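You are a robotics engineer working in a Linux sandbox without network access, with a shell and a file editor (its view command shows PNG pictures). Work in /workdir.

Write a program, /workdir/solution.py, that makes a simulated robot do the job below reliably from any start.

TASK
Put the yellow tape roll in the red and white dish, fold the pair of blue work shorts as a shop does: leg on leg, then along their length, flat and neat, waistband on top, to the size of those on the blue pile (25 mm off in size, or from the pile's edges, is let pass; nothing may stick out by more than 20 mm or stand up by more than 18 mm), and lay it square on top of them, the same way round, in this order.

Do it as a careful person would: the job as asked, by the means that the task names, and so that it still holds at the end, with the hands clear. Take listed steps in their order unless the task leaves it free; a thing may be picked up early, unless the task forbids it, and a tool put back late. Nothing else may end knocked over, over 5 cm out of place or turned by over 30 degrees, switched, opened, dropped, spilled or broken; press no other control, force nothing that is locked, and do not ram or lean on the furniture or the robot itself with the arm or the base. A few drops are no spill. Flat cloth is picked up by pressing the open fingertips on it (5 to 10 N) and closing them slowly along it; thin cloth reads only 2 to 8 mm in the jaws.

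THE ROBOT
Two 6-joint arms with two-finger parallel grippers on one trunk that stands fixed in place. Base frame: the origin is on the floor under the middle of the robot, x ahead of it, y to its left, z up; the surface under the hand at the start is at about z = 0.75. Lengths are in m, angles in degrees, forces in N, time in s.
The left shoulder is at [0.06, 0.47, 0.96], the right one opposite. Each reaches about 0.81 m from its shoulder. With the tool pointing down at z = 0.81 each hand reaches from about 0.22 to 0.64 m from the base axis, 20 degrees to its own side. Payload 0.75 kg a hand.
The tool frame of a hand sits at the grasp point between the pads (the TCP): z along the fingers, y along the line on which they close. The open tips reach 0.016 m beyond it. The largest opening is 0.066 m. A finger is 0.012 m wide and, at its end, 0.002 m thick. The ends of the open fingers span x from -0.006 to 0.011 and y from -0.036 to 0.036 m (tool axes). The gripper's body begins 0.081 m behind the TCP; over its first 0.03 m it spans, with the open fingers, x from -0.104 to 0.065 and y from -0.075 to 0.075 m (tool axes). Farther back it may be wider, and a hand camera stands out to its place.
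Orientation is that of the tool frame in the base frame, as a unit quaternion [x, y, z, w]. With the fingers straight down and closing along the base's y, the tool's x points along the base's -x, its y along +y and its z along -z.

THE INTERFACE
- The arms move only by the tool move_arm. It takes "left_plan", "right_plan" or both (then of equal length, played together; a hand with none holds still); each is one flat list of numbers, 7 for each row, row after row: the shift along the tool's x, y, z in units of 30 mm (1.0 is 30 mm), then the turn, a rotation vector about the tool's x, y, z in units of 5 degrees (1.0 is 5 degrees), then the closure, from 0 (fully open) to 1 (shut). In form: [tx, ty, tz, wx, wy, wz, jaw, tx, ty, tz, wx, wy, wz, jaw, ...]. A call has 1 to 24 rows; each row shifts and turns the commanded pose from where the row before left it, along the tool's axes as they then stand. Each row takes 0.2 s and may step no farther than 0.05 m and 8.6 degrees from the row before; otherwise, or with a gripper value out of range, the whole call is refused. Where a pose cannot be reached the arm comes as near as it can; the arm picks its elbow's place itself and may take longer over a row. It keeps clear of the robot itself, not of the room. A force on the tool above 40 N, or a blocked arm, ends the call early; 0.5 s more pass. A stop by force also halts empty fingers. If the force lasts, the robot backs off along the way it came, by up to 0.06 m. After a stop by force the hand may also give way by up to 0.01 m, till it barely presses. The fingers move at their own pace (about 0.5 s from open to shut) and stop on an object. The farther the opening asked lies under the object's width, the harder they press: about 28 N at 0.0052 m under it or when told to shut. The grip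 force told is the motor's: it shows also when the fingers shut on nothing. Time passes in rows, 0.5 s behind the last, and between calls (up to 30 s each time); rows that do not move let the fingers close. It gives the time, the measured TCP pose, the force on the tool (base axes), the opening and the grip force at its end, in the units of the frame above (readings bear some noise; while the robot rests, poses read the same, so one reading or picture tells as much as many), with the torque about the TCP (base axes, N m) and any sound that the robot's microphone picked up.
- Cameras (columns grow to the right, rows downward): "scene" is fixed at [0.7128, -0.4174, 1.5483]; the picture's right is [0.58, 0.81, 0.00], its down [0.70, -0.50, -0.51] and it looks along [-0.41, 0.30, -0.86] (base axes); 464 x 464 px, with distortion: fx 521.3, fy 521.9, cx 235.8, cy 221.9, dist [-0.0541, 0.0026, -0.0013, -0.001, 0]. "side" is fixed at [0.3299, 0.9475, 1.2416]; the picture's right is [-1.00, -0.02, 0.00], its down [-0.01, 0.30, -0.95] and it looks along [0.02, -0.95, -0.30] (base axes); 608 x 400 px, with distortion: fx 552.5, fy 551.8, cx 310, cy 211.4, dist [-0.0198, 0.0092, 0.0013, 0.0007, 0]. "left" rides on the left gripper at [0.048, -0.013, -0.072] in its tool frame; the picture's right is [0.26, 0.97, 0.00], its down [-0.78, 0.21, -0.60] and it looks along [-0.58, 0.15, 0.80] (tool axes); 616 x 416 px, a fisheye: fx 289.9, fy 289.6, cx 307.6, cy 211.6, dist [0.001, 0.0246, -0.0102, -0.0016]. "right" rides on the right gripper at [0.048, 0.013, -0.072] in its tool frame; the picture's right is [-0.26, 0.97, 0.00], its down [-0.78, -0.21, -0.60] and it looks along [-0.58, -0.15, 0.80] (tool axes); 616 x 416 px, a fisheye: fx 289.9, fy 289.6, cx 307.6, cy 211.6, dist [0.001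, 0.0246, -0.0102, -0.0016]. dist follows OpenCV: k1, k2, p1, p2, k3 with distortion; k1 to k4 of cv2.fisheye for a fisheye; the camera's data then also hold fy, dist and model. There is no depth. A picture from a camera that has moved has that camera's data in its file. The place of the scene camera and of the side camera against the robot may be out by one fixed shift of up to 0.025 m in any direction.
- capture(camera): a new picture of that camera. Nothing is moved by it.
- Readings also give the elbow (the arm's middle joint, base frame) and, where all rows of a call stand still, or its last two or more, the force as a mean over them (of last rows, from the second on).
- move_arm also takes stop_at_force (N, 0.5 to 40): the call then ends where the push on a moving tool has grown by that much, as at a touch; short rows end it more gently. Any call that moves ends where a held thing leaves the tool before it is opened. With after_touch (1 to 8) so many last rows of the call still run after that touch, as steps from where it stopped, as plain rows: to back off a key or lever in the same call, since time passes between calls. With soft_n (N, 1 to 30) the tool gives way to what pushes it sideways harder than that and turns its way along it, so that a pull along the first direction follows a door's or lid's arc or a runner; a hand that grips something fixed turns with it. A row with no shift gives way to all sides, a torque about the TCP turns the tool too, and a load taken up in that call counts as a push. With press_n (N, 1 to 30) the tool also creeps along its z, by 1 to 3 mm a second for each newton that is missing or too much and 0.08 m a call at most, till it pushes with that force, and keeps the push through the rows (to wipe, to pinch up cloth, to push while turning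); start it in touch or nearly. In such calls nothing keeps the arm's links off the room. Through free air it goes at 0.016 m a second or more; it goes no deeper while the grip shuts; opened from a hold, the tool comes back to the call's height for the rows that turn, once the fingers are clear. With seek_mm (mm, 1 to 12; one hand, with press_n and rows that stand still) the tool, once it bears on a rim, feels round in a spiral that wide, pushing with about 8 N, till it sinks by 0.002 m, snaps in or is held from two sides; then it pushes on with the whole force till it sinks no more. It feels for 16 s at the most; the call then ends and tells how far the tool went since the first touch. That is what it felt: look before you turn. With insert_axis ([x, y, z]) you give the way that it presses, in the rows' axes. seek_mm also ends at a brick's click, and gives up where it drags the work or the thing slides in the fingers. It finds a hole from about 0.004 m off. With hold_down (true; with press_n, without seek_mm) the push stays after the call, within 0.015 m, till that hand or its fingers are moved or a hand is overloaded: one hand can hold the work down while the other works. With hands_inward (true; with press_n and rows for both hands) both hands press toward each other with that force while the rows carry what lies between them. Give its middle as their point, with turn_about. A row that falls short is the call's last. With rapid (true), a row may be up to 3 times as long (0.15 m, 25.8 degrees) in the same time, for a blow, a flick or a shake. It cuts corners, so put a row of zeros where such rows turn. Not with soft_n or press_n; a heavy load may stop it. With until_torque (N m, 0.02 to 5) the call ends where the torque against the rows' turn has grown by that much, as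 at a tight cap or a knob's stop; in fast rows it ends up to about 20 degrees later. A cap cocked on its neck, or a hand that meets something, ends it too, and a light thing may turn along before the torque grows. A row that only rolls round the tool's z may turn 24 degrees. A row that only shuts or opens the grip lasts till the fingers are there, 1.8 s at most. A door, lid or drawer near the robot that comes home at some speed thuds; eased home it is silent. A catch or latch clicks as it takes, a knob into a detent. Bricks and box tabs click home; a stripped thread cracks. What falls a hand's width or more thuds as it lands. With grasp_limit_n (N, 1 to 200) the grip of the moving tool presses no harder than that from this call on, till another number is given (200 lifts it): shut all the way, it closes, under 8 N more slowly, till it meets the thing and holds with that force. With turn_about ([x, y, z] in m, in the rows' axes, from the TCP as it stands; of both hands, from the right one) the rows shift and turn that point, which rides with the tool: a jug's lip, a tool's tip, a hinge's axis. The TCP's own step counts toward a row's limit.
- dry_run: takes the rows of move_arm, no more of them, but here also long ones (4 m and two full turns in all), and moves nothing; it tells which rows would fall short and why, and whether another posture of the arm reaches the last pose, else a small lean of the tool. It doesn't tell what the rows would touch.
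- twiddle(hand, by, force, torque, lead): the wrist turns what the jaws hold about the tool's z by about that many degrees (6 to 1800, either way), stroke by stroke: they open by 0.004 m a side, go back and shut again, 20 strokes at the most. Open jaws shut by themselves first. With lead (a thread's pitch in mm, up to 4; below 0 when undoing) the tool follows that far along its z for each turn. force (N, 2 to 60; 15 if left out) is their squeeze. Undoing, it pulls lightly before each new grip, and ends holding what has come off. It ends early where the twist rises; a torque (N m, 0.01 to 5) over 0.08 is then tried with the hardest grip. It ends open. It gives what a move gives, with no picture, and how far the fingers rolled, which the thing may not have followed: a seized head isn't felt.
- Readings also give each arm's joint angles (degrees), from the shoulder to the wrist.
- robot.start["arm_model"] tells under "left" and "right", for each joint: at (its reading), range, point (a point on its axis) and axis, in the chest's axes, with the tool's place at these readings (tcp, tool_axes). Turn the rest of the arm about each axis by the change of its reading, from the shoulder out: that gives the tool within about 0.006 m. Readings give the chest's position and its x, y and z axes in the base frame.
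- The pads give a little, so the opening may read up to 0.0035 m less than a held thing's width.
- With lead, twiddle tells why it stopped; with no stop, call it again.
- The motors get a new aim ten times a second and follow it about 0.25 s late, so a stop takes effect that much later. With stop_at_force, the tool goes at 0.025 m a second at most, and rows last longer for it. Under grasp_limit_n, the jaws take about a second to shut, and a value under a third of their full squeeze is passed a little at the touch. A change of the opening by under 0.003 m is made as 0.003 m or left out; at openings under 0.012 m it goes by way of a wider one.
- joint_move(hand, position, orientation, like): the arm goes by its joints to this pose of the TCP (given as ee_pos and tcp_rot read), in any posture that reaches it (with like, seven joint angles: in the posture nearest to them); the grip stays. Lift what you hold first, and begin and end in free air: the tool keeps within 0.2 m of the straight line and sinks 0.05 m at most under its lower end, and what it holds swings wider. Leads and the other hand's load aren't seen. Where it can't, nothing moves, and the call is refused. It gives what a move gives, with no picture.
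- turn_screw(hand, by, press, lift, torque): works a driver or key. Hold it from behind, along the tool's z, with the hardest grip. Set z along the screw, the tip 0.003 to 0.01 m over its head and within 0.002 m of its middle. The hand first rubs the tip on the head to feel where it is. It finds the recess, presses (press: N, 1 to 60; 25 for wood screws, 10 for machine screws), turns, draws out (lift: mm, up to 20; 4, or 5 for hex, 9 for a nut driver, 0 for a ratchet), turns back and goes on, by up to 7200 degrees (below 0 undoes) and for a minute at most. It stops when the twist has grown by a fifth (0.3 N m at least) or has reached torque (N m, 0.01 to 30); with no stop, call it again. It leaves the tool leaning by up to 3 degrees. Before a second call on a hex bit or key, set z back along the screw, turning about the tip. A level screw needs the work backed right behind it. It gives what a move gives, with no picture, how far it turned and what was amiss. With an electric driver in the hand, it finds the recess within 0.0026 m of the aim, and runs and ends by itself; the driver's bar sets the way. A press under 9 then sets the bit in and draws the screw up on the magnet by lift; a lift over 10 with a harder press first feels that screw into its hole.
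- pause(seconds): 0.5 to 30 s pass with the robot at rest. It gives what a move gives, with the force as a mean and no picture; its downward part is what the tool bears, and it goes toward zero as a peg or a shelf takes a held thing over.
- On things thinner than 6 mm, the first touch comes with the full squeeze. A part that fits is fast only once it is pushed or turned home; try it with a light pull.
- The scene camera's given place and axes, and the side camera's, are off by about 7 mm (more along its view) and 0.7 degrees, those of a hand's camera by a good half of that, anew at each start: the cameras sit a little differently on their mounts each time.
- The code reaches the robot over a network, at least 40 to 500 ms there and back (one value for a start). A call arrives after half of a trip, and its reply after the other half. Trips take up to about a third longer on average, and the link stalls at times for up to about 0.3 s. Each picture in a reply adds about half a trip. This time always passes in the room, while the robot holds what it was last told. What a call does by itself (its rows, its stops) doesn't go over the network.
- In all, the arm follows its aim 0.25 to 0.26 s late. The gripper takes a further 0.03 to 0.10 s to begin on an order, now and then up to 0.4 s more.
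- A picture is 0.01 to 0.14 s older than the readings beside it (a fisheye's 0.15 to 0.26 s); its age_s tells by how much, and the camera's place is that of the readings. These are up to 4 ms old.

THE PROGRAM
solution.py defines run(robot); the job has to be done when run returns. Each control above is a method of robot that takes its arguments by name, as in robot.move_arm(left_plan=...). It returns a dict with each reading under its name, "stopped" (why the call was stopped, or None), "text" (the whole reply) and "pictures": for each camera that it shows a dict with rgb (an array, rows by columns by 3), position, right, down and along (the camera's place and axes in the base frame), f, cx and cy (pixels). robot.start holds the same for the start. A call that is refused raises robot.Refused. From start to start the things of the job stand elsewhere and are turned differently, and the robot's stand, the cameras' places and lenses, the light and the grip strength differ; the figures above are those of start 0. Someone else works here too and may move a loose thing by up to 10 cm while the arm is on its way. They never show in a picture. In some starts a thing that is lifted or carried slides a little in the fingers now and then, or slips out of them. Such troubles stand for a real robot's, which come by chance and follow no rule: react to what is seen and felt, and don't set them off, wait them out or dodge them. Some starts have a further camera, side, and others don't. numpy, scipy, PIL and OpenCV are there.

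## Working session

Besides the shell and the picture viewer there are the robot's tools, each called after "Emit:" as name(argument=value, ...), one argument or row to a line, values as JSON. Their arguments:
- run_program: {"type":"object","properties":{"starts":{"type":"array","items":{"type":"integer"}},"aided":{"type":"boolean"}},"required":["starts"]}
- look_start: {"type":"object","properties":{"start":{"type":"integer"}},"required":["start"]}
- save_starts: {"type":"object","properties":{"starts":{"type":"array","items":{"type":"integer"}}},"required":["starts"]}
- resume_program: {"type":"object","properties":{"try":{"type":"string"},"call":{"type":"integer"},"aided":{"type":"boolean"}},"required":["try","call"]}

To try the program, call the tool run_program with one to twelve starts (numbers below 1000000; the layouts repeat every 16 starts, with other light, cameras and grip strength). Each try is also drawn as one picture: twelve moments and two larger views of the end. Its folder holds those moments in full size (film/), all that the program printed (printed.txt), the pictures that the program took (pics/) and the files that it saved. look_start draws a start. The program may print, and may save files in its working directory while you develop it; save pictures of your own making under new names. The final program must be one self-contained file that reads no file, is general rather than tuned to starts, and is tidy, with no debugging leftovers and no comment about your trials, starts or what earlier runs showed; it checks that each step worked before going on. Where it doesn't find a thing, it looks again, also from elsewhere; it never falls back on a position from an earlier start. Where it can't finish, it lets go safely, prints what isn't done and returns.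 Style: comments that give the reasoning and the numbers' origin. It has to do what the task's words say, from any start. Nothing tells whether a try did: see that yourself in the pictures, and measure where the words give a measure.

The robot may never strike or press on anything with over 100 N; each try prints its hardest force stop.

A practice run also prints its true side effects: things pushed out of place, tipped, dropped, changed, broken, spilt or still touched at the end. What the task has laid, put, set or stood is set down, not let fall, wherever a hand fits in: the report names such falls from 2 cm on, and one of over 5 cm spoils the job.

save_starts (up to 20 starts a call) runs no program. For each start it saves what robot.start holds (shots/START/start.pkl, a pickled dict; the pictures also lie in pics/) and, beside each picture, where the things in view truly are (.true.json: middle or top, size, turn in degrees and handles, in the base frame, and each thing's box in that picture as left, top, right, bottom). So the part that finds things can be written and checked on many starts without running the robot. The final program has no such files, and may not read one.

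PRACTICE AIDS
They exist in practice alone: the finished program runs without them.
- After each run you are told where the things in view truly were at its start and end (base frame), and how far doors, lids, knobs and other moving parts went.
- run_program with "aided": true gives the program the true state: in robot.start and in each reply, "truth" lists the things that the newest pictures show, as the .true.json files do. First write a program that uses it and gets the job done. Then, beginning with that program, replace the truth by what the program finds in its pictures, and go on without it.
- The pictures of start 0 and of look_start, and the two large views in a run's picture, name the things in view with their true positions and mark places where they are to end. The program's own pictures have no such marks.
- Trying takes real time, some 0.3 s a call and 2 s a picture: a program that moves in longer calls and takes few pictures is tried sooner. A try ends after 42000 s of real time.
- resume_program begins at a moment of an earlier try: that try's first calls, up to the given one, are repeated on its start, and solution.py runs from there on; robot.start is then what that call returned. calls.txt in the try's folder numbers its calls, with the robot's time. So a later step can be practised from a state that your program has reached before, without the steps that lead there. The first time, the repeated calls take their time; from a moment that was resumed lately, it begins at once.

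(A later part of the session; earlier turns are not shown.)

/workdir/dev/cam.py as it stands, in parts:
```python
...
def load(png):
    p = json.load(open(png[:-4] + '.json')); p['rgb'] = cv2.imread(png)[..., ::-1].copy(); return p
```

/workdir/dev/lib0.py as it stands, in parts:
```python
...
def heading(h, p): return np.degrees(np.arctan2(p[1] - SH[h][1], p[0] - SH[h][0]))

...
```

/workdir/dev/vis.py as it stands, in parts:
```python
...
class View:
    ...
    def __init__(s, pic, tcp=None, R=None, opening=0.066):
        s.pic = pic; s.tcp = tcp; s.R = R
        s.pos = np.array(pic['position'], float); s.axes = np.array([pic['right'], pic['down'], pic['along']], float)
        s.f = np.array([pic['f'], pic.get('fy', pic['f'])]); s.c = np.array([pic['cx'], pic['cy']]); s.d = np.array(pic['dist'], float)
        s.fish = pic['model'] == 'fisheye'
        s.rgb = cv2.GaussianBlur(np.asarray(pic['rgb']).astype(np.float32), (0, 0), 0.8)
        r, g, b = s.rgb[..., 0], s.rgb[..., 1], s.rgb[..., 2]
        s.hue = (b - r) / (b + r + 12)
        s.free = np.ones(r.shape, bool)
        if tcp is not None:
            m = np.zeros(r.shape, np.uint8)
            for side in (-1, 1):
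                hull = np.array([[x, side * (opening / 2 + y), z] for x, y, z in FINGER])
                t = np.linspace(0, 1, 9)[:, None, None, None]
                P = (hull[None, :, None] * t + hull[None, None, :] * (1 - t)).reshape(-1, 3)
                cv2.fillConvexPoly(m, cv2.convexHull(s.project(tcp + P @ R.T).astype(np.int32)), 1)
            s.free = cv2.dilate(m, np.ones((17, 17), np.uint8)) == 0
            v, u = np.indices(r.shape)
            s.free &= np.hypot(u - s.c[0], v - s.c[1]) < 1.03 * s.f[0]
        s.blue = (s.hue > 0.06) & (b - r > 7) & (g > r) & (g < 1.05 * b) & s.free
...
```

View /workdir/tmp/a.png

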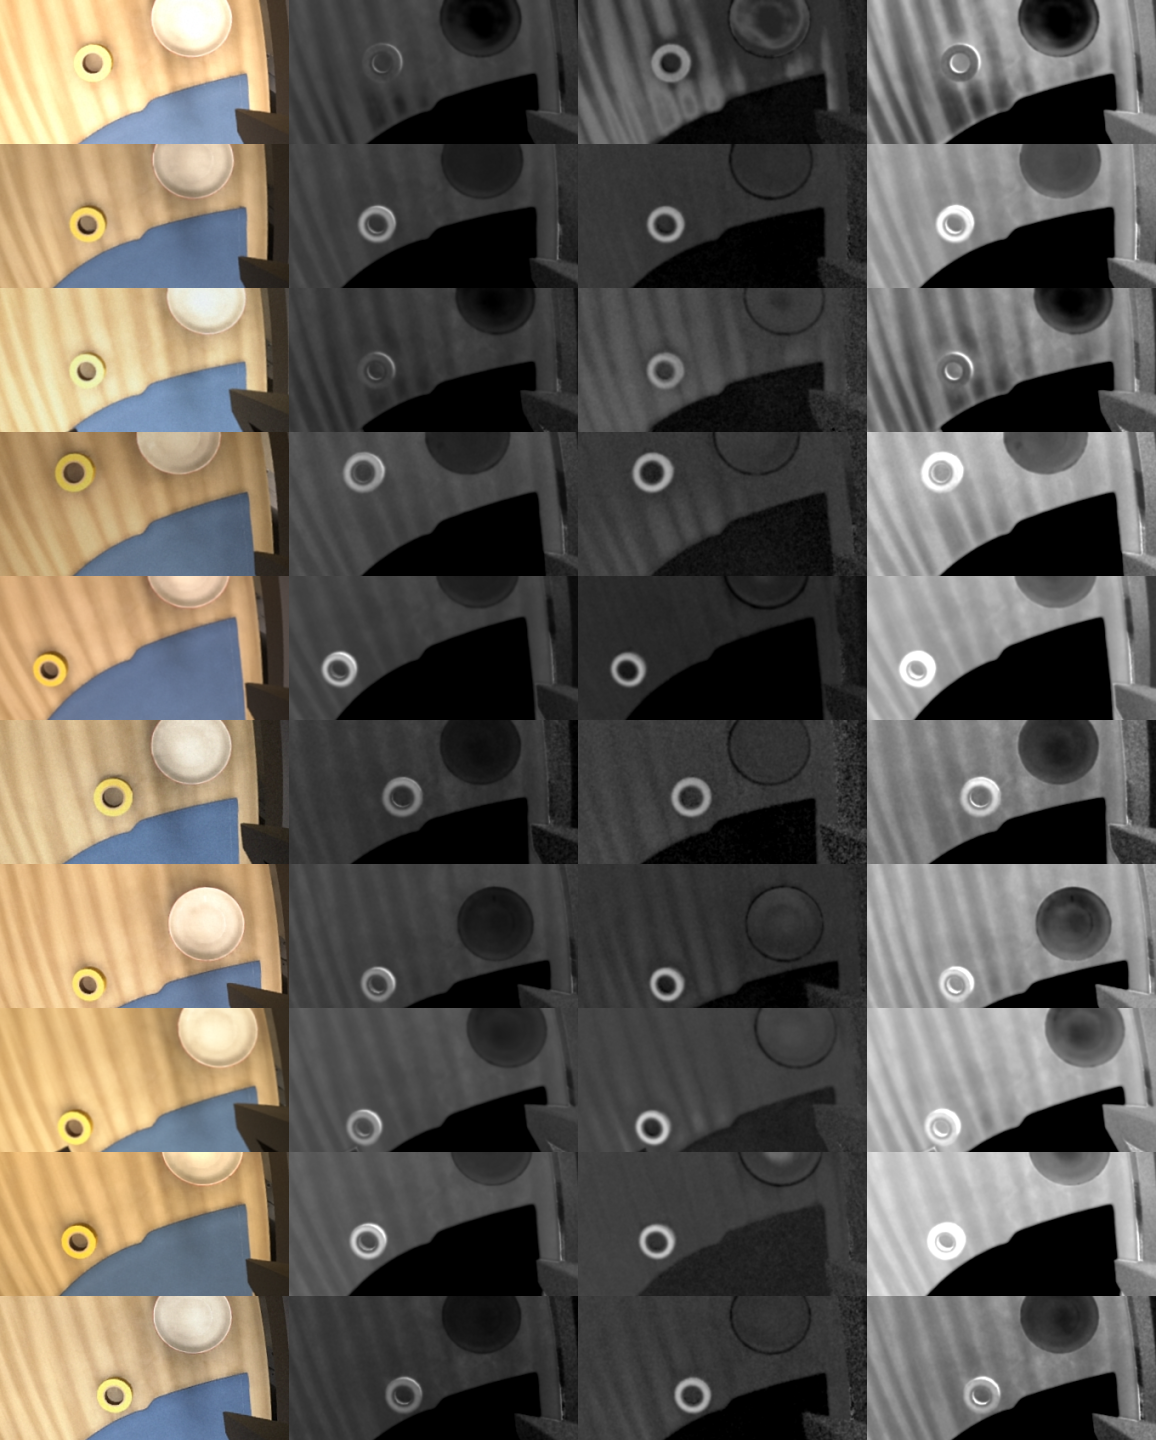

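```bash
cd /workdir; mkdir -p src; cat > src/a_base.py <<'E'
"""Put the tape roll in the dish, fold the shorts and lay them on the pile.

Lengths are in m and angles in degrees; headings count from the base's x toward its y.
"""
import cv2
import numpy as np
from scipy.optimize import least_squares
from scipy.spatial.transform import Rotation

HANDS = ('left', 'right')
SHOULDER = {'left': np.array([0.06, 0.47, 0.96]), 'right': np.array([0.06, -0.47, 0.96])}
TABLE = 0.75
OPEN = 0.066         # largest opening
TIP = 0.016          # the fingertips reach this far beyond the TCP
WRIST = 0.2          # from the wrist's axis to the TCP
REACH = 0.582        # shoulder to wrist; the links add up to 0.606, the rest keeps the elbow bent
UP = np.array([0.0, 0.0, 1.0])


class Failed(Exception):
    """A step did not work, even when it was tried again."""


# ---------------------------------------------------------------- geometry

def unit(heading):
    return np.array([np.cos(np.radians(heading)), np.sin(np.radians(heading))])


def heading_of(vector):
    return np.degrees(np.arctan2(vector[1], vector[0]))


def wrap(angle):
    return (angle + 180) % 360 - 180


def turned(points, angle):
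    c, s = unit(angle)
    return np.asarray(points, float) @ np.array([[c, s], [-s, c]])


def xyz(xy, z=0.0):
    return np.array([xy[0], xy[1], z])


def rotation(vector):
    return Rotation.from_rotvec(vector).as_matrix()


def leaning(lean, toward):
    """The rotation that swings downward fingers by `lean` toward a heading."""
    return rotation(xyz(unit(toward - 90)) * np.radians(lean))


def tool(yaw, lean=0.0, toward=None):
    """Fingers down, the camera looking toward `yaw` and the jaws closing across that heading."""
    down = rotation(UP * np.radians(yaw)) @ np.diag([-1.0, 1.0, -1.0])
    return leaning(lean, yaw if toward is None else toward) @ down


def in_reach(hand, position, axes):
    return np.linalg.norm(position - WRIST * axes[:, 2] - SHOULDER[hand]) <= REACH


def reaching(hand, position, axes):
    """The pose with the fingers leaning away from the shoulder just as far as the reach needs."""
    position = np.array(position, float)
    outward = heading_of(position - SHOULDER[hand])
    for lean in range(65):
        leant = leaning(lean, outward) @ axes
        if in_reach(hand, position, leant):
            break
    return position, leant


class Frame:
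    """A place and a heading on the table."""

    def __init__(self, origin, angle):
        self.origin = np.array(origin[:2], float)
        self.angle = float(angle)

    def to_base(self, points):
        return self.origin + turned(points, self.angle)

    def to_own(self, points):
        return turned(np.asarray(points, float) - self.origin, -self.angle)

    def at(self, u, v, z):
        return xyz(self.to_base([u, v]), z)


class Shape:
    """An outline, counter-clockwise in its own frame, and the heights of its bottom and top."""

    def __init__(self, corners, bottom, top):
        self.corners = np.array(corners, float)
        self.heights = (bottom, top)
        sides = np.diff(self.corners, axis=0)
        self.lengths = np.linalg.norm(sides, axis=1)
        self.along = sides / self.lengths[:, None]
        self.normals = turned(self.along, -90)

    def nearest(self, points, normals):
        """For each edge point: the nearest side that faces its way, and the distance to it."""
        offsets = points[:, None] - self.corners[:-1]
        run = np.clip((offsets * self.along).sum(2), 0, self.lengths)
        distance = np.linalg.norm(offsets - run[..., None] * self.along, axis=2)
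        distance[normals @ self.normals.T < 0.6] = 1.0
        return distance.argmin(1), distance.min(1)

    def coverage(self, points, within=0.012):
        """The length of outline that has edge points near it."""
        marks = np.concatenate([start + np.arange(0.005, length, 0.01)[:, None] * along
                                for start, length, along in zip(self.corners, self.lengths, self.along)])
        if not len(points):
            return 0.0
        return 0.01 * np.sum(np.linalg.norm(marks[:, None] - points, axis=2).min(1) < within)


# ---------------------------------------------------------------- the things' shapes
# The outlines were traced in the hand cameras' pictures. In the shorts' frame u runs from the
# middle of the hem to the waistband and v to the left of that.

LENGTH = 0.48
HEM = 0.317          # half width at the hem
WAIST = 0.194        # half width at the waistband
CROSS = 0.202        # the cross fold's u: it leaves the waist half as long as the pile, 0.278
SIDE = np.array([(0, HEM), (0.168, 0.299), (0.188, 0.283), (0.215, 0.283), (0.28, 0.268),
                 (0.34, 0.247), (0.40, 0.217), (0.44, 0.195), (LENGTH, WAIST)])
INSEAM = np.array([(0.188, 0), (0.181, 0.010), (0.165, 0.018), (0, 0.036)])
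RIGHT_HALF = np.vstack([INSEAM, SIDE, [(LENGTH, 0)]]) * [1, -1]
SHORTS = Shape(np.vstack([RIGHT_HALF, RIGHT_HALF[-2::-1] * [1, -1]]), 0.752, 0.754)
LOWER_HALF = Shape(np.vstack([[(0, -0.1)], SIDE * [1, -1], [(LENGTH, -0.08)]]), 0.752, 0.754)
STRIP = Shape(np.vstack([RIGHT_HALF, RIGHT_HALF[:1]]), 0.752, 0.758)
# The two corners that are picked up, each with its origin in the corner.
HEM_CORNER = Shape([(0.07, -0.0075), (0, 0), (0, -0.05)], 0.752, 0.754)
WAIST_CORNER = Shape([(0, -0.08), (0, 0), (-0.04, 0.001), (-0.08, 0.023), (-0.14, 0.053)], 0.752, 0.758)
# Folded, the origin is where the two folds meet; u runs to the waistband, the notch is at -v.
FOLDED = np.array([(0, 0), (0, -0.285), (0.034, -0.299), (0.202, -0.317), (0.202, -0.215),
                   (0.238, -0.195), (0.278, -0.194), (0.278, 0), (0, 0)])
PILE_TOP = 0.782
PILE = Shape(FOLDED, 0.754, 0.778)
PACKAGE = Shape(FOLDED, 0.753, 0.762)

TAPE_RADII = (0.017, 0.031)
TAPE_HEIGHT = 0.019
DISH_RADIUS = 0.06
DISH_RIM = 0.785
DISH_FLOOR = 0.758


E
cat > src/b_vision.py <<'E'
# ---------------------------------------------------------------- pictures

# A hull round one finger in the tool's axes, with y counted outward from its pad.
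FINGER = np.array([(-0.006, 0, TIP), (0.011, 0, TIP), (-0.006, 0.003, TIP), (0.011, 0.003, TIP),
                   (0.022, 0, -0.05), (-0.028, 0, -0.055), (-0.028, 0.025, -0.05),
                   (0.022, 0.028, -0.035), (0.03, 0.032, -0.075), (-0.028, 0, -0.081)])


class View:
    """One picture. The camera truly stands turned about `pivot` and shifted from where it is told.

    `error` holds that turn (a rotation vector in the base's axes) and the shift, `doubt` the
    standard deviation of each of the six numbers.
    """

    def __init__(self, camera, picture, error, doubt, hand_pose=None, opening=OPEN):
        self.camera = camera
        self.told = np.array(picture['position'], float)
        self.axes = np.array([picture['right'], picture['down'], picture['along']], float)
        self.lens = np.array([[picture['f'], 0, picture['cx']],
                              [0, picture.get('fy', picture['f']), picture['cy']], [0, 0, 1]], float)
        self.fisheye = picture.get('model') == 'fisheye'
        self.distortion = np.array(picture.get('dist', np.zeros(5)), float)
        self.pivot = self.told if hand_pose is None else hand_pose[0]
        self.error = np.array(error, float)
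        self.doubt = np.array(doubt, float)
        self.rgb = cv2.GaussianBlur(np.asarray(picture['rgb'], np.float32), (0, 0), 0.8)
        self.clear = np.ones(self.rgb.shape[:2], np.uint8)
        if hand_pose is not None:
            self.hide_fingers(hand_pose, opening)
        red, green, blue = np.moveaxis(self.rgb, 2, 0)
        # Ratios don't change with the light: the cloth has about +0.15, the wood -0.15 to -0.35
        # and the grey robot about 0. Only the tape has far more green than its red and blue.
        self.blueness = (blue - red) / (blue + red + 12)
        self.yellowness = (2 * green - red - blue) / (red + 10)
        self.cloth = (self.blueness > 0.06) & (blue - red > 7) & (green > red) & (green < 1.05 * blue)

    def hide_fingers(self, hand_pose, opening):
        position, axes = hand_pose
        hidden = np.zeros_like(self.clear)
        share = np.linspace(0, 1, 9)[:, None, None, None]   # the fisheye bends the hull's edges
        for side in (-1, 1):
            hull = (FINGER + [0, opening / 2, 0]) * [1, side, 1]
            points = (hull[:, None] * share + hull[None] * (1 - share)).reshape(-1, 3)
            pixels = self.pixels(position + points @ axes.T - self.told)
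            cv2.fillConvexPoly(hidden, cv2.convexHull(pixels.astype(np.int32)), 1)
        rows, columns = np.indices(hidden.shape)
        in_circle = np.hypot(columns - self.lens[0, 2], rows - self.lens[1, 2]) < 1.03 * self.lens[0, 0]
        self.clear = ((cv2.dilate(hidden, np.ones((17, 17), np.uint8)) == 0) & in_circle).astype(np.uint8)

    def pixels(self, directions):
        """Where directions, in the base's axes as they are told, fall in the picture."""
        x, y, z = np.moveaxis(directions @ self.axes.T, -1, 0)
        k = self.distortion
        if self.fisheye:
            radius = np.hypot(x, y) + 1e-12
            angle = np.minimum(np.arctan2(radius, z), 1.5)
            scale = angle * np.polyval([k[3], k[2], k[1], k[0], 1], angle ** 2) / radius
            x, y = x * scale, y * scale
        else:
            x, y = x / np.maximum(z, 1e-3), y / np.maximum(z, 1e-3)
            r2 = np.minimum(x * x + y * y, 2)
            scale = np.polyval([k[4], k[1], k[0], 1], r2)
            x, y = (x * scale + 2 * k[2] * x * y + k[3] * (r2 + 2 * x * x),
                    y * scale + k[2] * (r2 + 2 * y * y) + 2 * k[3] * x * y)
        return np.stack([x, y], -1) * np.diag(self.lens)[:2] + self.lens[:2, 2]

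    def directions(self, pixels):
        undistort = cv2.fisheye.undistortPoints if self.fisheye else cv2.undistortPoints
        flat = undistort(np.asarray(pixels, float).reshape(-1, 1, 2), self.lens, self.distortion).reshape(-1, 2)
        rays = np.c_[flat, np.ones(len(flat))] @ self.axes
        return rays / np.linalg.norm(rays, axis=1)[:, None]

    def place(self, error):
        turn = rotation(error[:3])
        return self.pivot + turn @ (self.told - self.pivot) + error[3:], turn

    def on_plane(self, directions, height, error):
        centre, turn = self.place(error)
        rays = directions @ turn.T
        return centre[:2] + rays[:, :2] * ((height - centre[2]) / np.minimum(rays[:, 2], -0.05))[:, None]

    def sample(self, image, pixels):
        """Values of an image at pixels (any shape of at least two axes); 0 outside the picture."""
        pixels = np.asarray(pixels, np.float32)
        grid = pixels if pixels.ndim == 3 else pixels[:, None]
        values = cv2.remap(image.astype(np.float32), grid[..., 0], grid[..., 1], cv2.INTER_LINEAR)
        return values if pixels.ndim == 3 else values[:, 0]

    def from_above(self, image, xs, ys, height):
        """An image laid on a level plane (rows along x, columns along y), and where it is seen."""
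        centre, turn = self.place(self.error)
        x, y = np.meshgrid(xs, ys, indexing='ij')
        pixels = self.pixels((np.stack([x, y, np.full_like(x, height)], -1) - centre) @ turn)
        return self.sample(image, pixels), self.sample(self.clear, pixels) > 0.99

    def edges(self):
        """Directions to where cloth borders on wood, and to points just inside those."""
        mask = cv2.morphologyEx(self.cloth.astype(np.uint8), cv2.MORPH_OPEN, np.ones((3, 3), np.uint8))
        contours, _ = cv2.findContours(mask, cv2.RETR_LIST, cv2.CHAIN_APPROX_NONE)
        border = [contour[::3, 0] for contour in contours if len(contour) > 60]
        if not border:
            return np.zeros((0, 3)), np.zeros((0, 3))
        border = np.concatenate(border).astype(np.float32)
        soft = cv2.GaussianBlur(mask.astype(np.float32), (0, 0), 2.5)
        out = -np.c_[self.sample(cv2.Sobel(soft, -1, 1, 0), border), self.sample(cv2.Sobel(soft, -1, 0, 1), border)]
        out /= np.linalg.norm(out, axis=1)[:, None] + 1e-6
        # Wood is warmer and brighter in red than the cloth, even in its shadow; the arms are darker.
        red_out, red_in = (self.sample(self.rgb[..., 0], border + step * out) for step in (6, -3))
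        wood = (self.sample(self.blueness, border + 6 * out) < -0.07) & (red_out > np.maximum(60, 1.05 * red_in))
        seen = np.minimum(self.sample(self.clear, border), self.sample(self.clear, border + 7 * out)) > 0.99
        edge = self.directions(border + 0.5 * out)
        # Rays flatter than 20 degrees are too coarse, and they reach the room beyond the table.
        keep = wood & seen & (edge[:, 2] < -0.34)
        return edge[keep], self.directions(border - 2 * out)[keep]


class Border:
    """The cloth's edge points of one view, for fitting a shape to them."""

    def __init__(self, view, shape):
        self.view = view
        self.rays, inside = view.edges()
        bottom, top = shape.heights
        points = view.on_plane(self.rays, bottom, view.error)
        # A step in the picture is drawn out along the line of sight; undoing that gives the normal.
        sight = points - view.place(view.error)[0][:2]
        distance = np.linalg.norm(sight, axis=1)[:, None] + 1e-9
        step = points - view.on_plane(inside, bottom, view.error)
        step -= sight / distance * ((step * sight / distance).sum(1) * (1 - self.rays[:, 2] ** 2))[:, None]
        self.normals = step / (np.linalg.norm(step, axis=1)[:, None] + 1e-9)
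        # Against the table a near side shows its foot and a far side its top.
        self.heights = np.where((self.normals * sight).sum(1) < 0, bottom, top)
        # Cloth lies within some 2 mm of its outline, and a pixel covers more from far and flat.
        self.noise = 0.002 + 0.003 * (view.told[2] - TABLE) / self.rays[:, 2] ** 2

    def points(self, error=None):
        return self.view.on_plane(self.rays, self.heights, self.view.error if error is None else error)


def search_shape(views, shape, guess, reach, swing):
    """The frame within `reach` and `swing` of the guess at which most edge points lie on the shape."""
    borders = [Border(view, shape) for view in views]
    points = np.concatenate([border.points() for border in borders])
    normals = np.concatenate([border.normals for border in borders])
    middle = shape.corners.mean(0)
    size = np.linalg.norm(shape.corners - middle, axis=1).max()
    centre = guess.to_base(middle)
    near = np.flatnonzero(np.linalg.norm(points - centre, axis=1) < size + 1.5 * reach)
    near = near[::max(1, len(near) // 120)]
    step = reach / 5
    best_score, best = 0.0, guess
    if not len(near):
        return best
    shifts = step * np.stack(np.meshgrid(range(-5, 6), range(-5, 6)), -1).reshape(-1, 2)
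    for angle in guess.angle + np.linspace(-swing, swing, 9):
        own = turned(points[near] - centre - shifts[:, None], -angle) + middle
        _, distance = shape.nearest(own.reshape(-1, 2), np.tile(turned(normals[near], -angle), (len(shifts), 1)))
        scores = np.maximum(0, 1 - distance.reshape(len(shifts), -1) / (1.5 * step)).sum(1)
        if scores.max() > best_score:
            best_score = scores.max()
            best = Frame(centre + shifts[scores.argmax()] - turned(middle, angle), angle)
    return best


def fit_shape(views, shape, guess, slack=(0.05, 20.0), first=0.03):
    """Fit the shape's frame and each view's error to the edge points; give the frame and the length seen.

    A known flat shape fixes a camera's tilt and its place against the shape, and two cameras a
    known way apart fix the heading too. `slack` is how far the frame may be from the guess, and
    `first` how far off the outline a point may be and still count at the beginning.
    """
    borders = [Border(view, shape) for view in views]
    prior = np.concatenate([guess.origin, [guess.angle]] + [view.error for view in views])
    doubt = np.concatenate([[slack[0], slack[0], slack[1]]] + [view.doubt for view in views])
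    x = prior.copy()

    def own_points(x, i):
        return Frame(x, x[2]).to_own(borders[i].points(x[3 + 6 * i:9 + 6 * i]))

    for scale in np.geomspace(first, 0.004, 16):
        matrix, vector = np.eye(len(x)), (prior - x) / doubt
        for i, border in enumerate(borders):
            points = own_points(x, i)
            side, distance = shape.nearest(points, turned(border.normals, -x[2]))
            normals = shape.normals[side]
            miss = ((points - shape.corners[side]) * normals).sum(1)
            # Neighbouring points err together, so four of them count as one.
            weight = 0.25 / border.noise ** 2 / (1 + (distance / np.maximum(scale, border.noise)) ** 2) ** 3
            slopes = np.zeros((len(points), len(x)))
            for j in [0, 1, 2, *range(3 + 6 * i, 9 + 6 * i)]:
                nudged = x.copy()
                nudged[j] += 1e-3 * doubt[j]
                slopes[:, j] = ((own_points(nudged, i) - points) * normals).sum(1) / 1e-3
            matrix += slopes.T @ (slopes * weight[:, None])
            vector -= slopes.T @ (weight * miss)
        x += np.linalg.solve(matrix, vector) * doubt
    left_in_doubt = np.sqrt(np.diag(np.linalg.inv(matrix))) * doubt
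    matched = []
    for i, (view, border) in enumerate(zip(views, borders)):
        view.error, view.doubt = x[3 + 6 * i:9 + 6 * i], left_in_doubt[3 + 6 * i:9 + 6 * i]
        points = own_points(x, i)
        matched.append(points[shape.nearest(points, turned(border.normals, -x[2]))[1] < 0.012])
    return Frame(x, x[2]), shape.coverage(np.concatenate(matched))


def find_circle(view, image, height, steps, near, reach, least):
    """The middle of a round thing within `reach` of `near`, or None.

    `steps` holds pairs of radii; the image has to be higher at the first of each than at the
    second by `least`, on most of the 24 spokes that are in sight.
    """
    cell, margin = 0.002, 40
    span = np.arange(-int(reach / cell) - margin, int(reach / cell) + margin + 1) * cell
    flat, seen = view.from_above(image, near[0] + span, near[1] + span, height)
    flat = cv2.GaussianBlur(flat, (0, 0), 0.8)

    def shifted(array, radius, angle):
        row, column = np.round(radius * unit(angle) / cell).astype(int) + margin
        return array[row:row + len(span) - 2 * margin, column:column + len(span) - 2 * margin]

    spokes = range(0, 360, 15)
    contrast = np.array([[shifted(flat, high, a) - shifted(flat, low, a) for high, low in steps] for a in spokes])
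    valid = np.array([shifted(seen, np.min(steps), a) & shifted(seen, np.max(steps), a) for a in spokes])
    count = valid.sum(0)
    agreeing = ((contrast.min(1) > least) & valid).sum(0)
    score = (np.clip(contrast, -least, 8 * least).sum(1) * valid).sum(0) / np.sqrt(np.maximum(count, 1))
    score = np.where((agreeing >= 9) & (agreeing >= 0.7 * count), score, 0)
    if score.max() <= 0:
        return None
    row, column = np.unravel_index(score.argmax(), score.shape)
    return np.array([near[0] + span[row + margin], near[1] + span[column + margin]])


def find_tape(view, near, reach, floor=TABLE):
    """A yellow ring, less yellow both inside and outside."""
    inner, outer = TAPE_RADII
    steps = [(inner + 0.004, inner - 0.004), (outer - 0.004, outer + 0.005)]
    return find_circle(view, view.yellowness, floor + TAPE_HEIGHT, steps, near, reach, 0.04)


def find_dish(view, near, reach):
    """A white disc inside a red rim, on warm wood."""
    white = np.where(view.cloth | (view.rgb.sum(2) < 200), -0.25, view.blueness)
    return find_circle(view, white, DISH_RIM, [(DISH_RADIUS - 0.007, DISH_RADIUS + 0.004)], near, reach, 0.025)


E
cat > dev/off.py <<'E'
"""offline helpers: load the program's vision on logged pictures"""
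import sys,pickle,glob,json,numpy as np,cv2,time
exec(open('/workdir/src/a_base.py').read()+open('/workdir/src/b_vision.py').read())
np.set_printoptions(precision=1,suppress=True,linewidth=200)
def log(run,s): return pickle.load(open(f'/workdir/runs/{int(run):03d}_start{s}/log.pkl','rb'))
def starts(run): return sorted(int(d.split('start')[1]) for d in glob.glob(f'/workdir/runs/{int(run):03d}_start*'))
def entry(L,cam,tag): return [e for e in L if e[0]==f'cap {cam} {tag}'][-1]
def view(L,cam,tag,error=np.zeros(6),sd=4.0):
    r=entry(L,cam,tag)[1]; st=r['state']
    if cam in HANDS: return View(cam,r['pictures'][cam],error,[np.radians(sd)]*3+[0.004]*3,(np.array(st[cam+'_ee_pos']),Rotation.from_quat(st[cam+'_tcp_rot']).as_matrix()),st[cam+'_gripper_width'])
    return View(cam,r['pictures'][cam],error,[np.radians(0.8)]*3+[0.015]*3)
def truths(L,name): return [o for e in L for o in e[1].get('truth',[]) if o['name']==name]
def pile_truth(L):
    o=max(truths(L,'folded pair of blue work shorts'),key=lambda o:o['centre'][2]); a=o['yaw_deg' if 'yaw_deg' in o else [k for k in o if 'turn' in k or 'yaw' in k][0]]+90
    return Frame(np.array(o['centre'][:2])+turned([-0.139,0.1585],a),a)
E
cat > tmp/t1.py <<'E'
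exec(open('/workdir/dev/off.py').read())
im=np.full((760,1500,3),255,np.uint8)
px=lambda P,o: np.round(np.c_[(0.03-P[:,1])*2000+o,(0.32-P[:,0])*2000]).astype(int)
for o in (0,750): cv2.polylines(im,[px(FOLDED,o)],True,(0,0,255),1)
for s in starts(13):
    L=log(13,s); t=time.time()
    vs=[view(L,'left','15'),view(L,'right','0')]
    g=search_shape(vs,SHORTS,Frame((0.26,0),0),0.15,24); t1=time.time()
    f,cov=fit_shape(vs,SHORTS,g,first=0.05); t2=time.time()
    T=np.array(truths(L,'yellow tape roll')[0]['centre'][:2]); D=np.array(truths(L,'red and white dish')[0]['centre'][:2])
    tp=find_tape(vs[1],(0.45,-0.35),0.3); dp=find_dish(vs[1],(0.45,-0.35),0.3)
    sc=view(L,'scene','last'); fit_shape([sc],SHORTS,f,slack=(0.001,0.1))
    ts=find_tape(sc,(0.45,-0.35),0.3); ds=find_dish(sc,(0.45,-0.35),0.3)
    e=lambda a,b: None if a is None else (a-b)*1000
    print(s,'guess',g.origin*1000,g.angle,'fit',(f.origin-[0.223,0.02])*1000,round(f.angle,1),'cov %.2f'%cov,'w',np.degrees(vs[0].error[:3]),np.degrees(vs[1].error[:3]),'tape',e(tp,T),e(ts,T),'dish',e(dp,D),e(ds,D),'%.2f %.2f %.2f'%(t1-t,t2-t1,time.time()-t2))
    P=pile_truth(L); F0=Frame((0.223,0.02),0)
    for tag,cam,o in (('0','left',0),('1','left',0),('2','left',0),('3','left',0),('4','left',0),('14','right',750),('5','right',750)):
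        v=view(L,cam,tag,vs[cam=='right'].error*[1,1,1,0,0,0],0.7 if cam=='left' else 1.5)
        if tag not in '2': fit_shape([v],SHORTS,F0,slack=(0.0005,0.05),first=0.015)
        for p in px(P.to_own(Border(v,PILE).points()),o):
            if o<=p[0]<o+750: cv2.circle(im,tuple(p),1,{'0':(255,0,0),'1':(0,150,0),'2':(0,150,200),'3':(200,0,200),'4':(0,0,0),'14':(255,0,0),'5':(0,150,0)}[tag],-1)
print(truths(L,'folded pair of blue work shorts')[0])
cv2.imwrite('tmp/a.png',im)
E
python tmp/t1.py
```

```text
0 guess [230.  30.] 0.0 fit [-3.  -1.6] -0.2 cov 1.92 w [-2.9  0.6 -1.8] [-0.1  0.7  2. ] tape [-4. -1.] [-2. -1.] dish [-6. -1.] [-6. -1.] 0.27 0.03 0.15
1 guess [261.3  -4.6] -6.0 fit [-0.1 -6.5] -0.2 cov 1.96 w [ 2.9  0.1 -3.3] [ 4.2 -1.1  4.4] tape [-2. -7.] [ 0. -5.] dish [-2. -7.] [-2. -9.] 0.20 0.03 0.11
2 guess [261.3  25.4] -6.0 fit [ 2.7 -1.2] -1.0 cov 1.95 w [ 2.6 -1.6  0.6] [-0.   2.   4.1] tape [-2. -4.] [ 0. -2.] dish [-5. -1.] [-5.  1.] 0.24 0.04 0.09
3 guess [265.3  -9.4] -12.0 fit [1.4 2.9] -0.4 cov 1.97 w [3.2 1.2 0.1] [-5.7 -2.9  1.4] tape [-5.  2.] [3. 2.] dish [-4.  2.] [ 0. -4.] 0.20 0.03 0.09
5 guess [230.  60.] 0.0 fit [-5.5 -0.8] -0.6 cov 1.55 w [-4.4  2.8  4.9] [-2.9 -1.1 -0.9] tape [-9. -5.] None dish [-9. -5.] None 0.20 0.03 0.09
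6 guess [175.3  39.4] 12.0 fit [-4.7 -1. ] -0.3 cov 1.72 w [-3.7 -0.8  0.2] [4.7 0.6 0.4] tape [-7. -3.] [-5. -1.] dish [-8. -5.] [-8. -7.] 0.21 0.03 0.11
9 guess [200.  30.] 0.0 fit [-1.4 -0.3] 0.5 cov 1.82 w [-0.5 -1.4  1.1] [-0.9 -0.9  1.2] tape [-1.  3.] [1. 5.] dish [2. 1.] [0. 1.] 0.21 0.03 0.09
12 guess [231.3  25.4] -6.0 fit [3.5 2.1] -0.3 cov 1.99 w [-1.1  0.4  1.9] [ 0.6 -0.5  3.5] tape [-3. -1.] [3. 3.] dish [-3.  1.] [ 1. -1.] 0.22 0.03 0.09
13 guess [230.  30.] 0.0 fit [-7.6  2.8] -0.3 cov 1.80 w [-0.6  0.3 -1.2] [ 3.2  0.2 -0.7] tape [-6.  2.] [-12.   4.] dish [-7.  1.] [-11.   3.] 0.22 0.03 0.09
14 guess [230.  60.] 0.0 fit [-4.  -7.4] 0.1 cov 1.88 w [-3.3  3.5  1.6] [7.5 1.4 0. ] tape [-3. -6.] [-7. -6.] dish [-4. -9.] None 0.27 0.03 0.10
{'name': 'folded pair of blue work shorts', 'centre': [0.489, 0.53, 0.774], 'size': [0.317, 0.278, 0.016], 'yaw': -84.0, 'tilt': 0, 'foot_top_z': [0.766, 0.782]}
```

View /workdir/tmp/a.png

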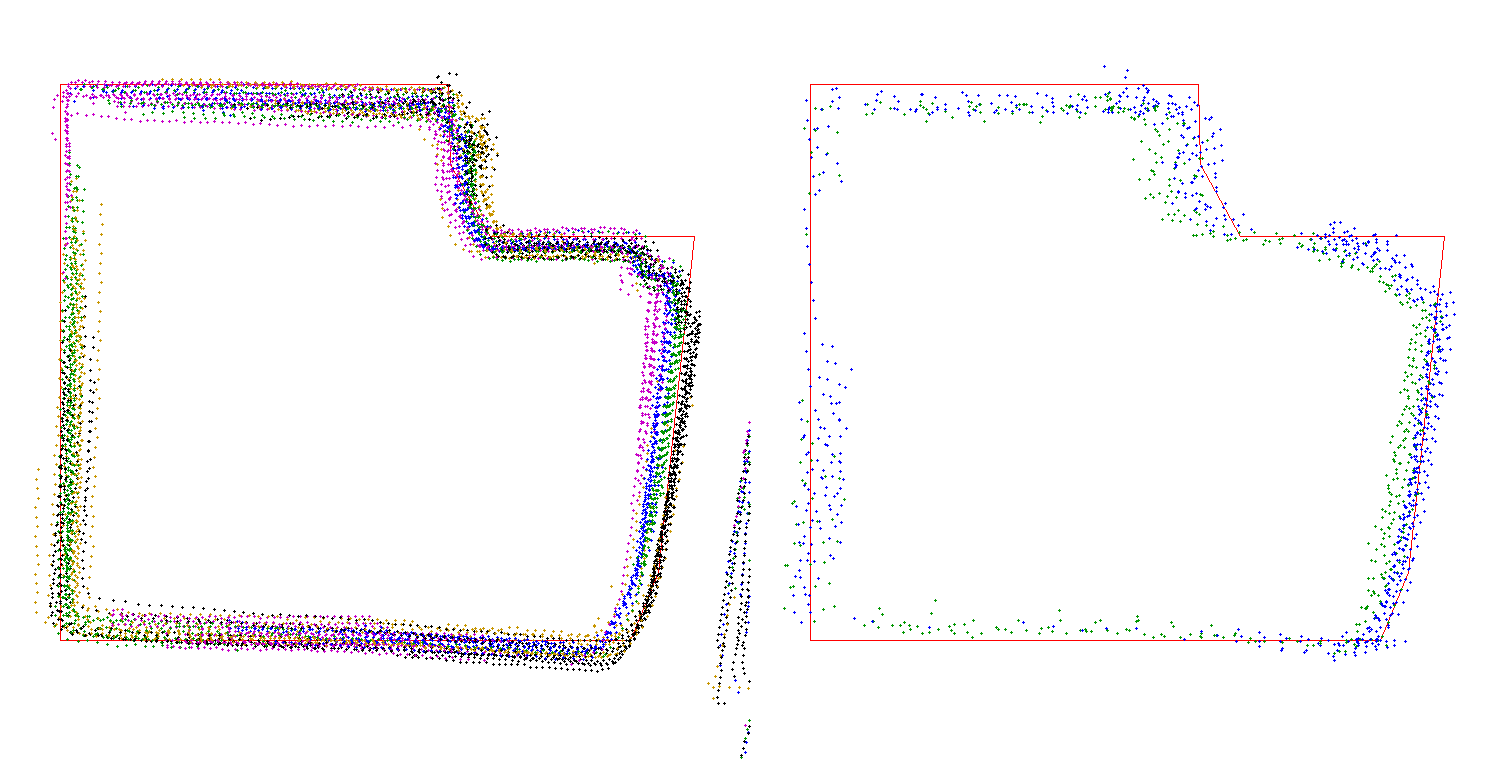

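```bash
cd /workdir; ls; ls src dev; cat src/a_base.py
```

```text
dev
pics
runs
shots
solution.py
src
start0
tmp
dev:
cam.py
e1.py
e2.py
e3.py
e4.py
e5.py
e6.py
e7.py
e8.py
f1.py
f2.py
f3.py
f4.py
lib0.py
mock.py
off.py
vis.py

src:
a_base.py
b_vision.py
"""Put the tape roll in the dish, fold the shorts and lay them on the pile.

Lengths are in m and angles in degrees; headings count from the base's x toward its y.
"""
import cv2
import numpy as np
from scipy.optimize import least_squares
from scipy.spatial.transform import Rotation

HANDS = ('left', 'right')
SHOULDER = {'left': np.array([0.06, 0.47, 0.96]), 'right': np.array([0.06, -0.47, 0.96])}
TABLE = 0.75
OPEN = 0.066         # largest opening
TIP = 0.016          # the fingertips reach this far beyond the TCP
WRIST = 0.2          # from the wrist's axis to the TCP
REACH = 0.582        # shoulder to wrist; the links add up to 0.606, the rest keeps the elbow bent
UP = np.array([0.0, 0.0, 1.0])


class Failed(Exception):
    """A step did not work, even when it was tried again."""


# ---------------------------------------------------------------- geometry

def unit(heading):
    return np.array([np.cos(np.radians(heading)), np.sin(np.radians(heading))])


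def heading_of(vector):
    return np.degrees(np.arctan2(vector[1], vector[0]))


def wrap(angle):
    return (angle + 180) % 360 - 180


def turned(points, angle):
    c, s = unit(angle)
    return np.asarray(points, float) @ np.array([[c, s], [-s, c]])


def xyz(xy, z=0.0):
    return np.array([xy[0], xy[1], z])


def rotation(vector):
    return Rotation.from_rotvec(vector).as_matrix()


def leaning(lean, toward):
    """The rotation that swings downward fingers by `lean` toward a heading."""
    return rotation(xyz(unit(toward - 90)) * np.radians(lean))


def tool(yaw, lean=0.0, toward=None):
    """Fingers down, the camera looking toward `yaw` and the jaws closing across that heading."""
    down = rotation(UP * np.radians(yaw)) @ np.diag([-1.0, 1.0, -1.0])
    return leaning(lean, yaw if toward is None else toward) @ down


def in_reach(hand, position, axes):
    return np.linalg.norm(position - WRIST * axes[:, 2] - SHOULDER[hand]) <= REACH


def reaching(hand, position, axes):
    """The pose with the fingers leaning away from the shoulder just as far as the reach needs."""
    position = np.array(position, float)
    outward = heading_of(position - SHOULDER[hand])
    for lean in range(65):
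        leant = leaning(lean, outward) @ axes
        if in_reach(hand, position, leant):
            break
    return position, leant


class Frame:
    """A place and a heading on the table."""

    def __init__(self, origin, angle):
        self.origin = np.array(origin[:2], float)
        self.angle = float(angle)

    def to_base(self, points):
        return self.origin + turned(points, self.angle)

    def to_own(self, points):
        return turned(np.asarray(points, float) - self.origin, -self.angle)

    def at(self, u, v, z):
        return xyz(self.to_base([u, v]), z)


class Shape:
    """An outline, counter-clockwise in its own frame, and the heights of its bottom and top."""

    def __init__(self, corners, bottom, top):
        self.corners = np.array(corners, float)
        self.heights = (bottom, top)
        sides = np.diff(self.corners, axis=0)
        self.lengths = np.linalg.norm(sides, axis=1)
        self.along = sides / self.lengths[:, None]
        self.normals = turned(self.along, -90)

    def nearest(self, points, normals):
        """For each edge point: the nearest side that faces its way, and the distance to it."""
        offsets = points[:, None] - self.corners[:-1]
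        run = np.clip((offsets * self.along).sum(2), 0, self.lengths)
        distance = np.linalg.norm(offsets - run[..., None] * self.along, axis=2)
        distance[normals @ self.normals.T < 0.6] = 1.0
        return distance.argmin(1), distance.min(1)

    def coverage(self, points, within=0.012):
        """The length of outline that has edge points near it."""
        marks = np.concatenate([start + np.arange(0.005, length, 0.01)[:, None] * along
                                for start, length, along in zip(self.corners, self.lengths, self.along)])
        if not len(points):
            return 0.0
        return 0.01 * np.sum(np.linalg.norm(marks[:, None] - points, axis=2).min(1) < within)


# ---------------------------------------------------------------- the things' shapes
# The outlines were traced in the hand cameras' pictures. In the shorts' frame u runs from the
# middle of the hem to the waistband and v to the left of that.

LENGTH = 0.48
HEM = 0.317          # half width at the hem
WAIST = 0.194        # half width at the waistband
CROSS = 0.202        # the cross fold's u: it leaves the waist half as long as the pile, 0.278
SIDE = np.array([(0, HEM), (0.168, 0.299), (0.188, 0.283), (0.215, 0.283), (0.28, 0.268),
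                 (0.34, 0.247), (0.40, 0.217), (0.44, 0.195), (LENGTH, WAIST)])
INSEAM = np.array([(0.188, 0), (0.181, 0.010), (0.165, 0.018), (0, 0.036)])
RIGHT_HALF = np.vstack([INSEAM, SIDE, [(LENGTH, 0)]]) * [1, -1]
SHORTS = Shape(np.vstack([RIGHT_HALF, RIGHT_HALF[-2::-1] * [1, -1]]), 0.752, 0.754)
LOWER_HALF = Shape(np.vstack([[(0, -0.1)], SIDE * [1, -1], [(LENGTH, -0.08)]]), 0.752, 0.754)
STRIP = Shape(np.vstack([RIGHT_HALF, RIGHT_HALF[:1]]), 0.752, 0.758)
# The two corners that are picked up, each with its origin in the corner.
HEM_CORNER = Shape([(0.07, -0.0075), (0, 0), (0, -0.05)], 0.752, 0.754)
WAIST_CORNER = Shape([(0, -0.08), (0, 0), (-0.04, 0.001), (-0.08, 0.023), (-0.14, 0.053)], 0.752, 0.758)
# Folded, the origin is where the two folds meet; u runs to the waistband, the notch is at -v.
FOLDED = np.array([(0, 0), (0, -0.285), (0.034, -0.299), (0.202, -0.317), (0.202, -0.215),
                   (0.238, -0.195), (0.278, -0.194), (0.278, 0), (0, 0)])
PILE_TOP = 0.782
PILE = Shape(FOLDED, 0.754, 0.778)
PACKAGE = Shape(FOLDED, 0.753, 0.762)

TAPE_RADII = (0.017, 0.031)
TAPE_HEIGHT = 0.019
DISH_RADIUS = 0.06
DISH_RIM = 0.785
DISH_FLOOR = 0.758
```

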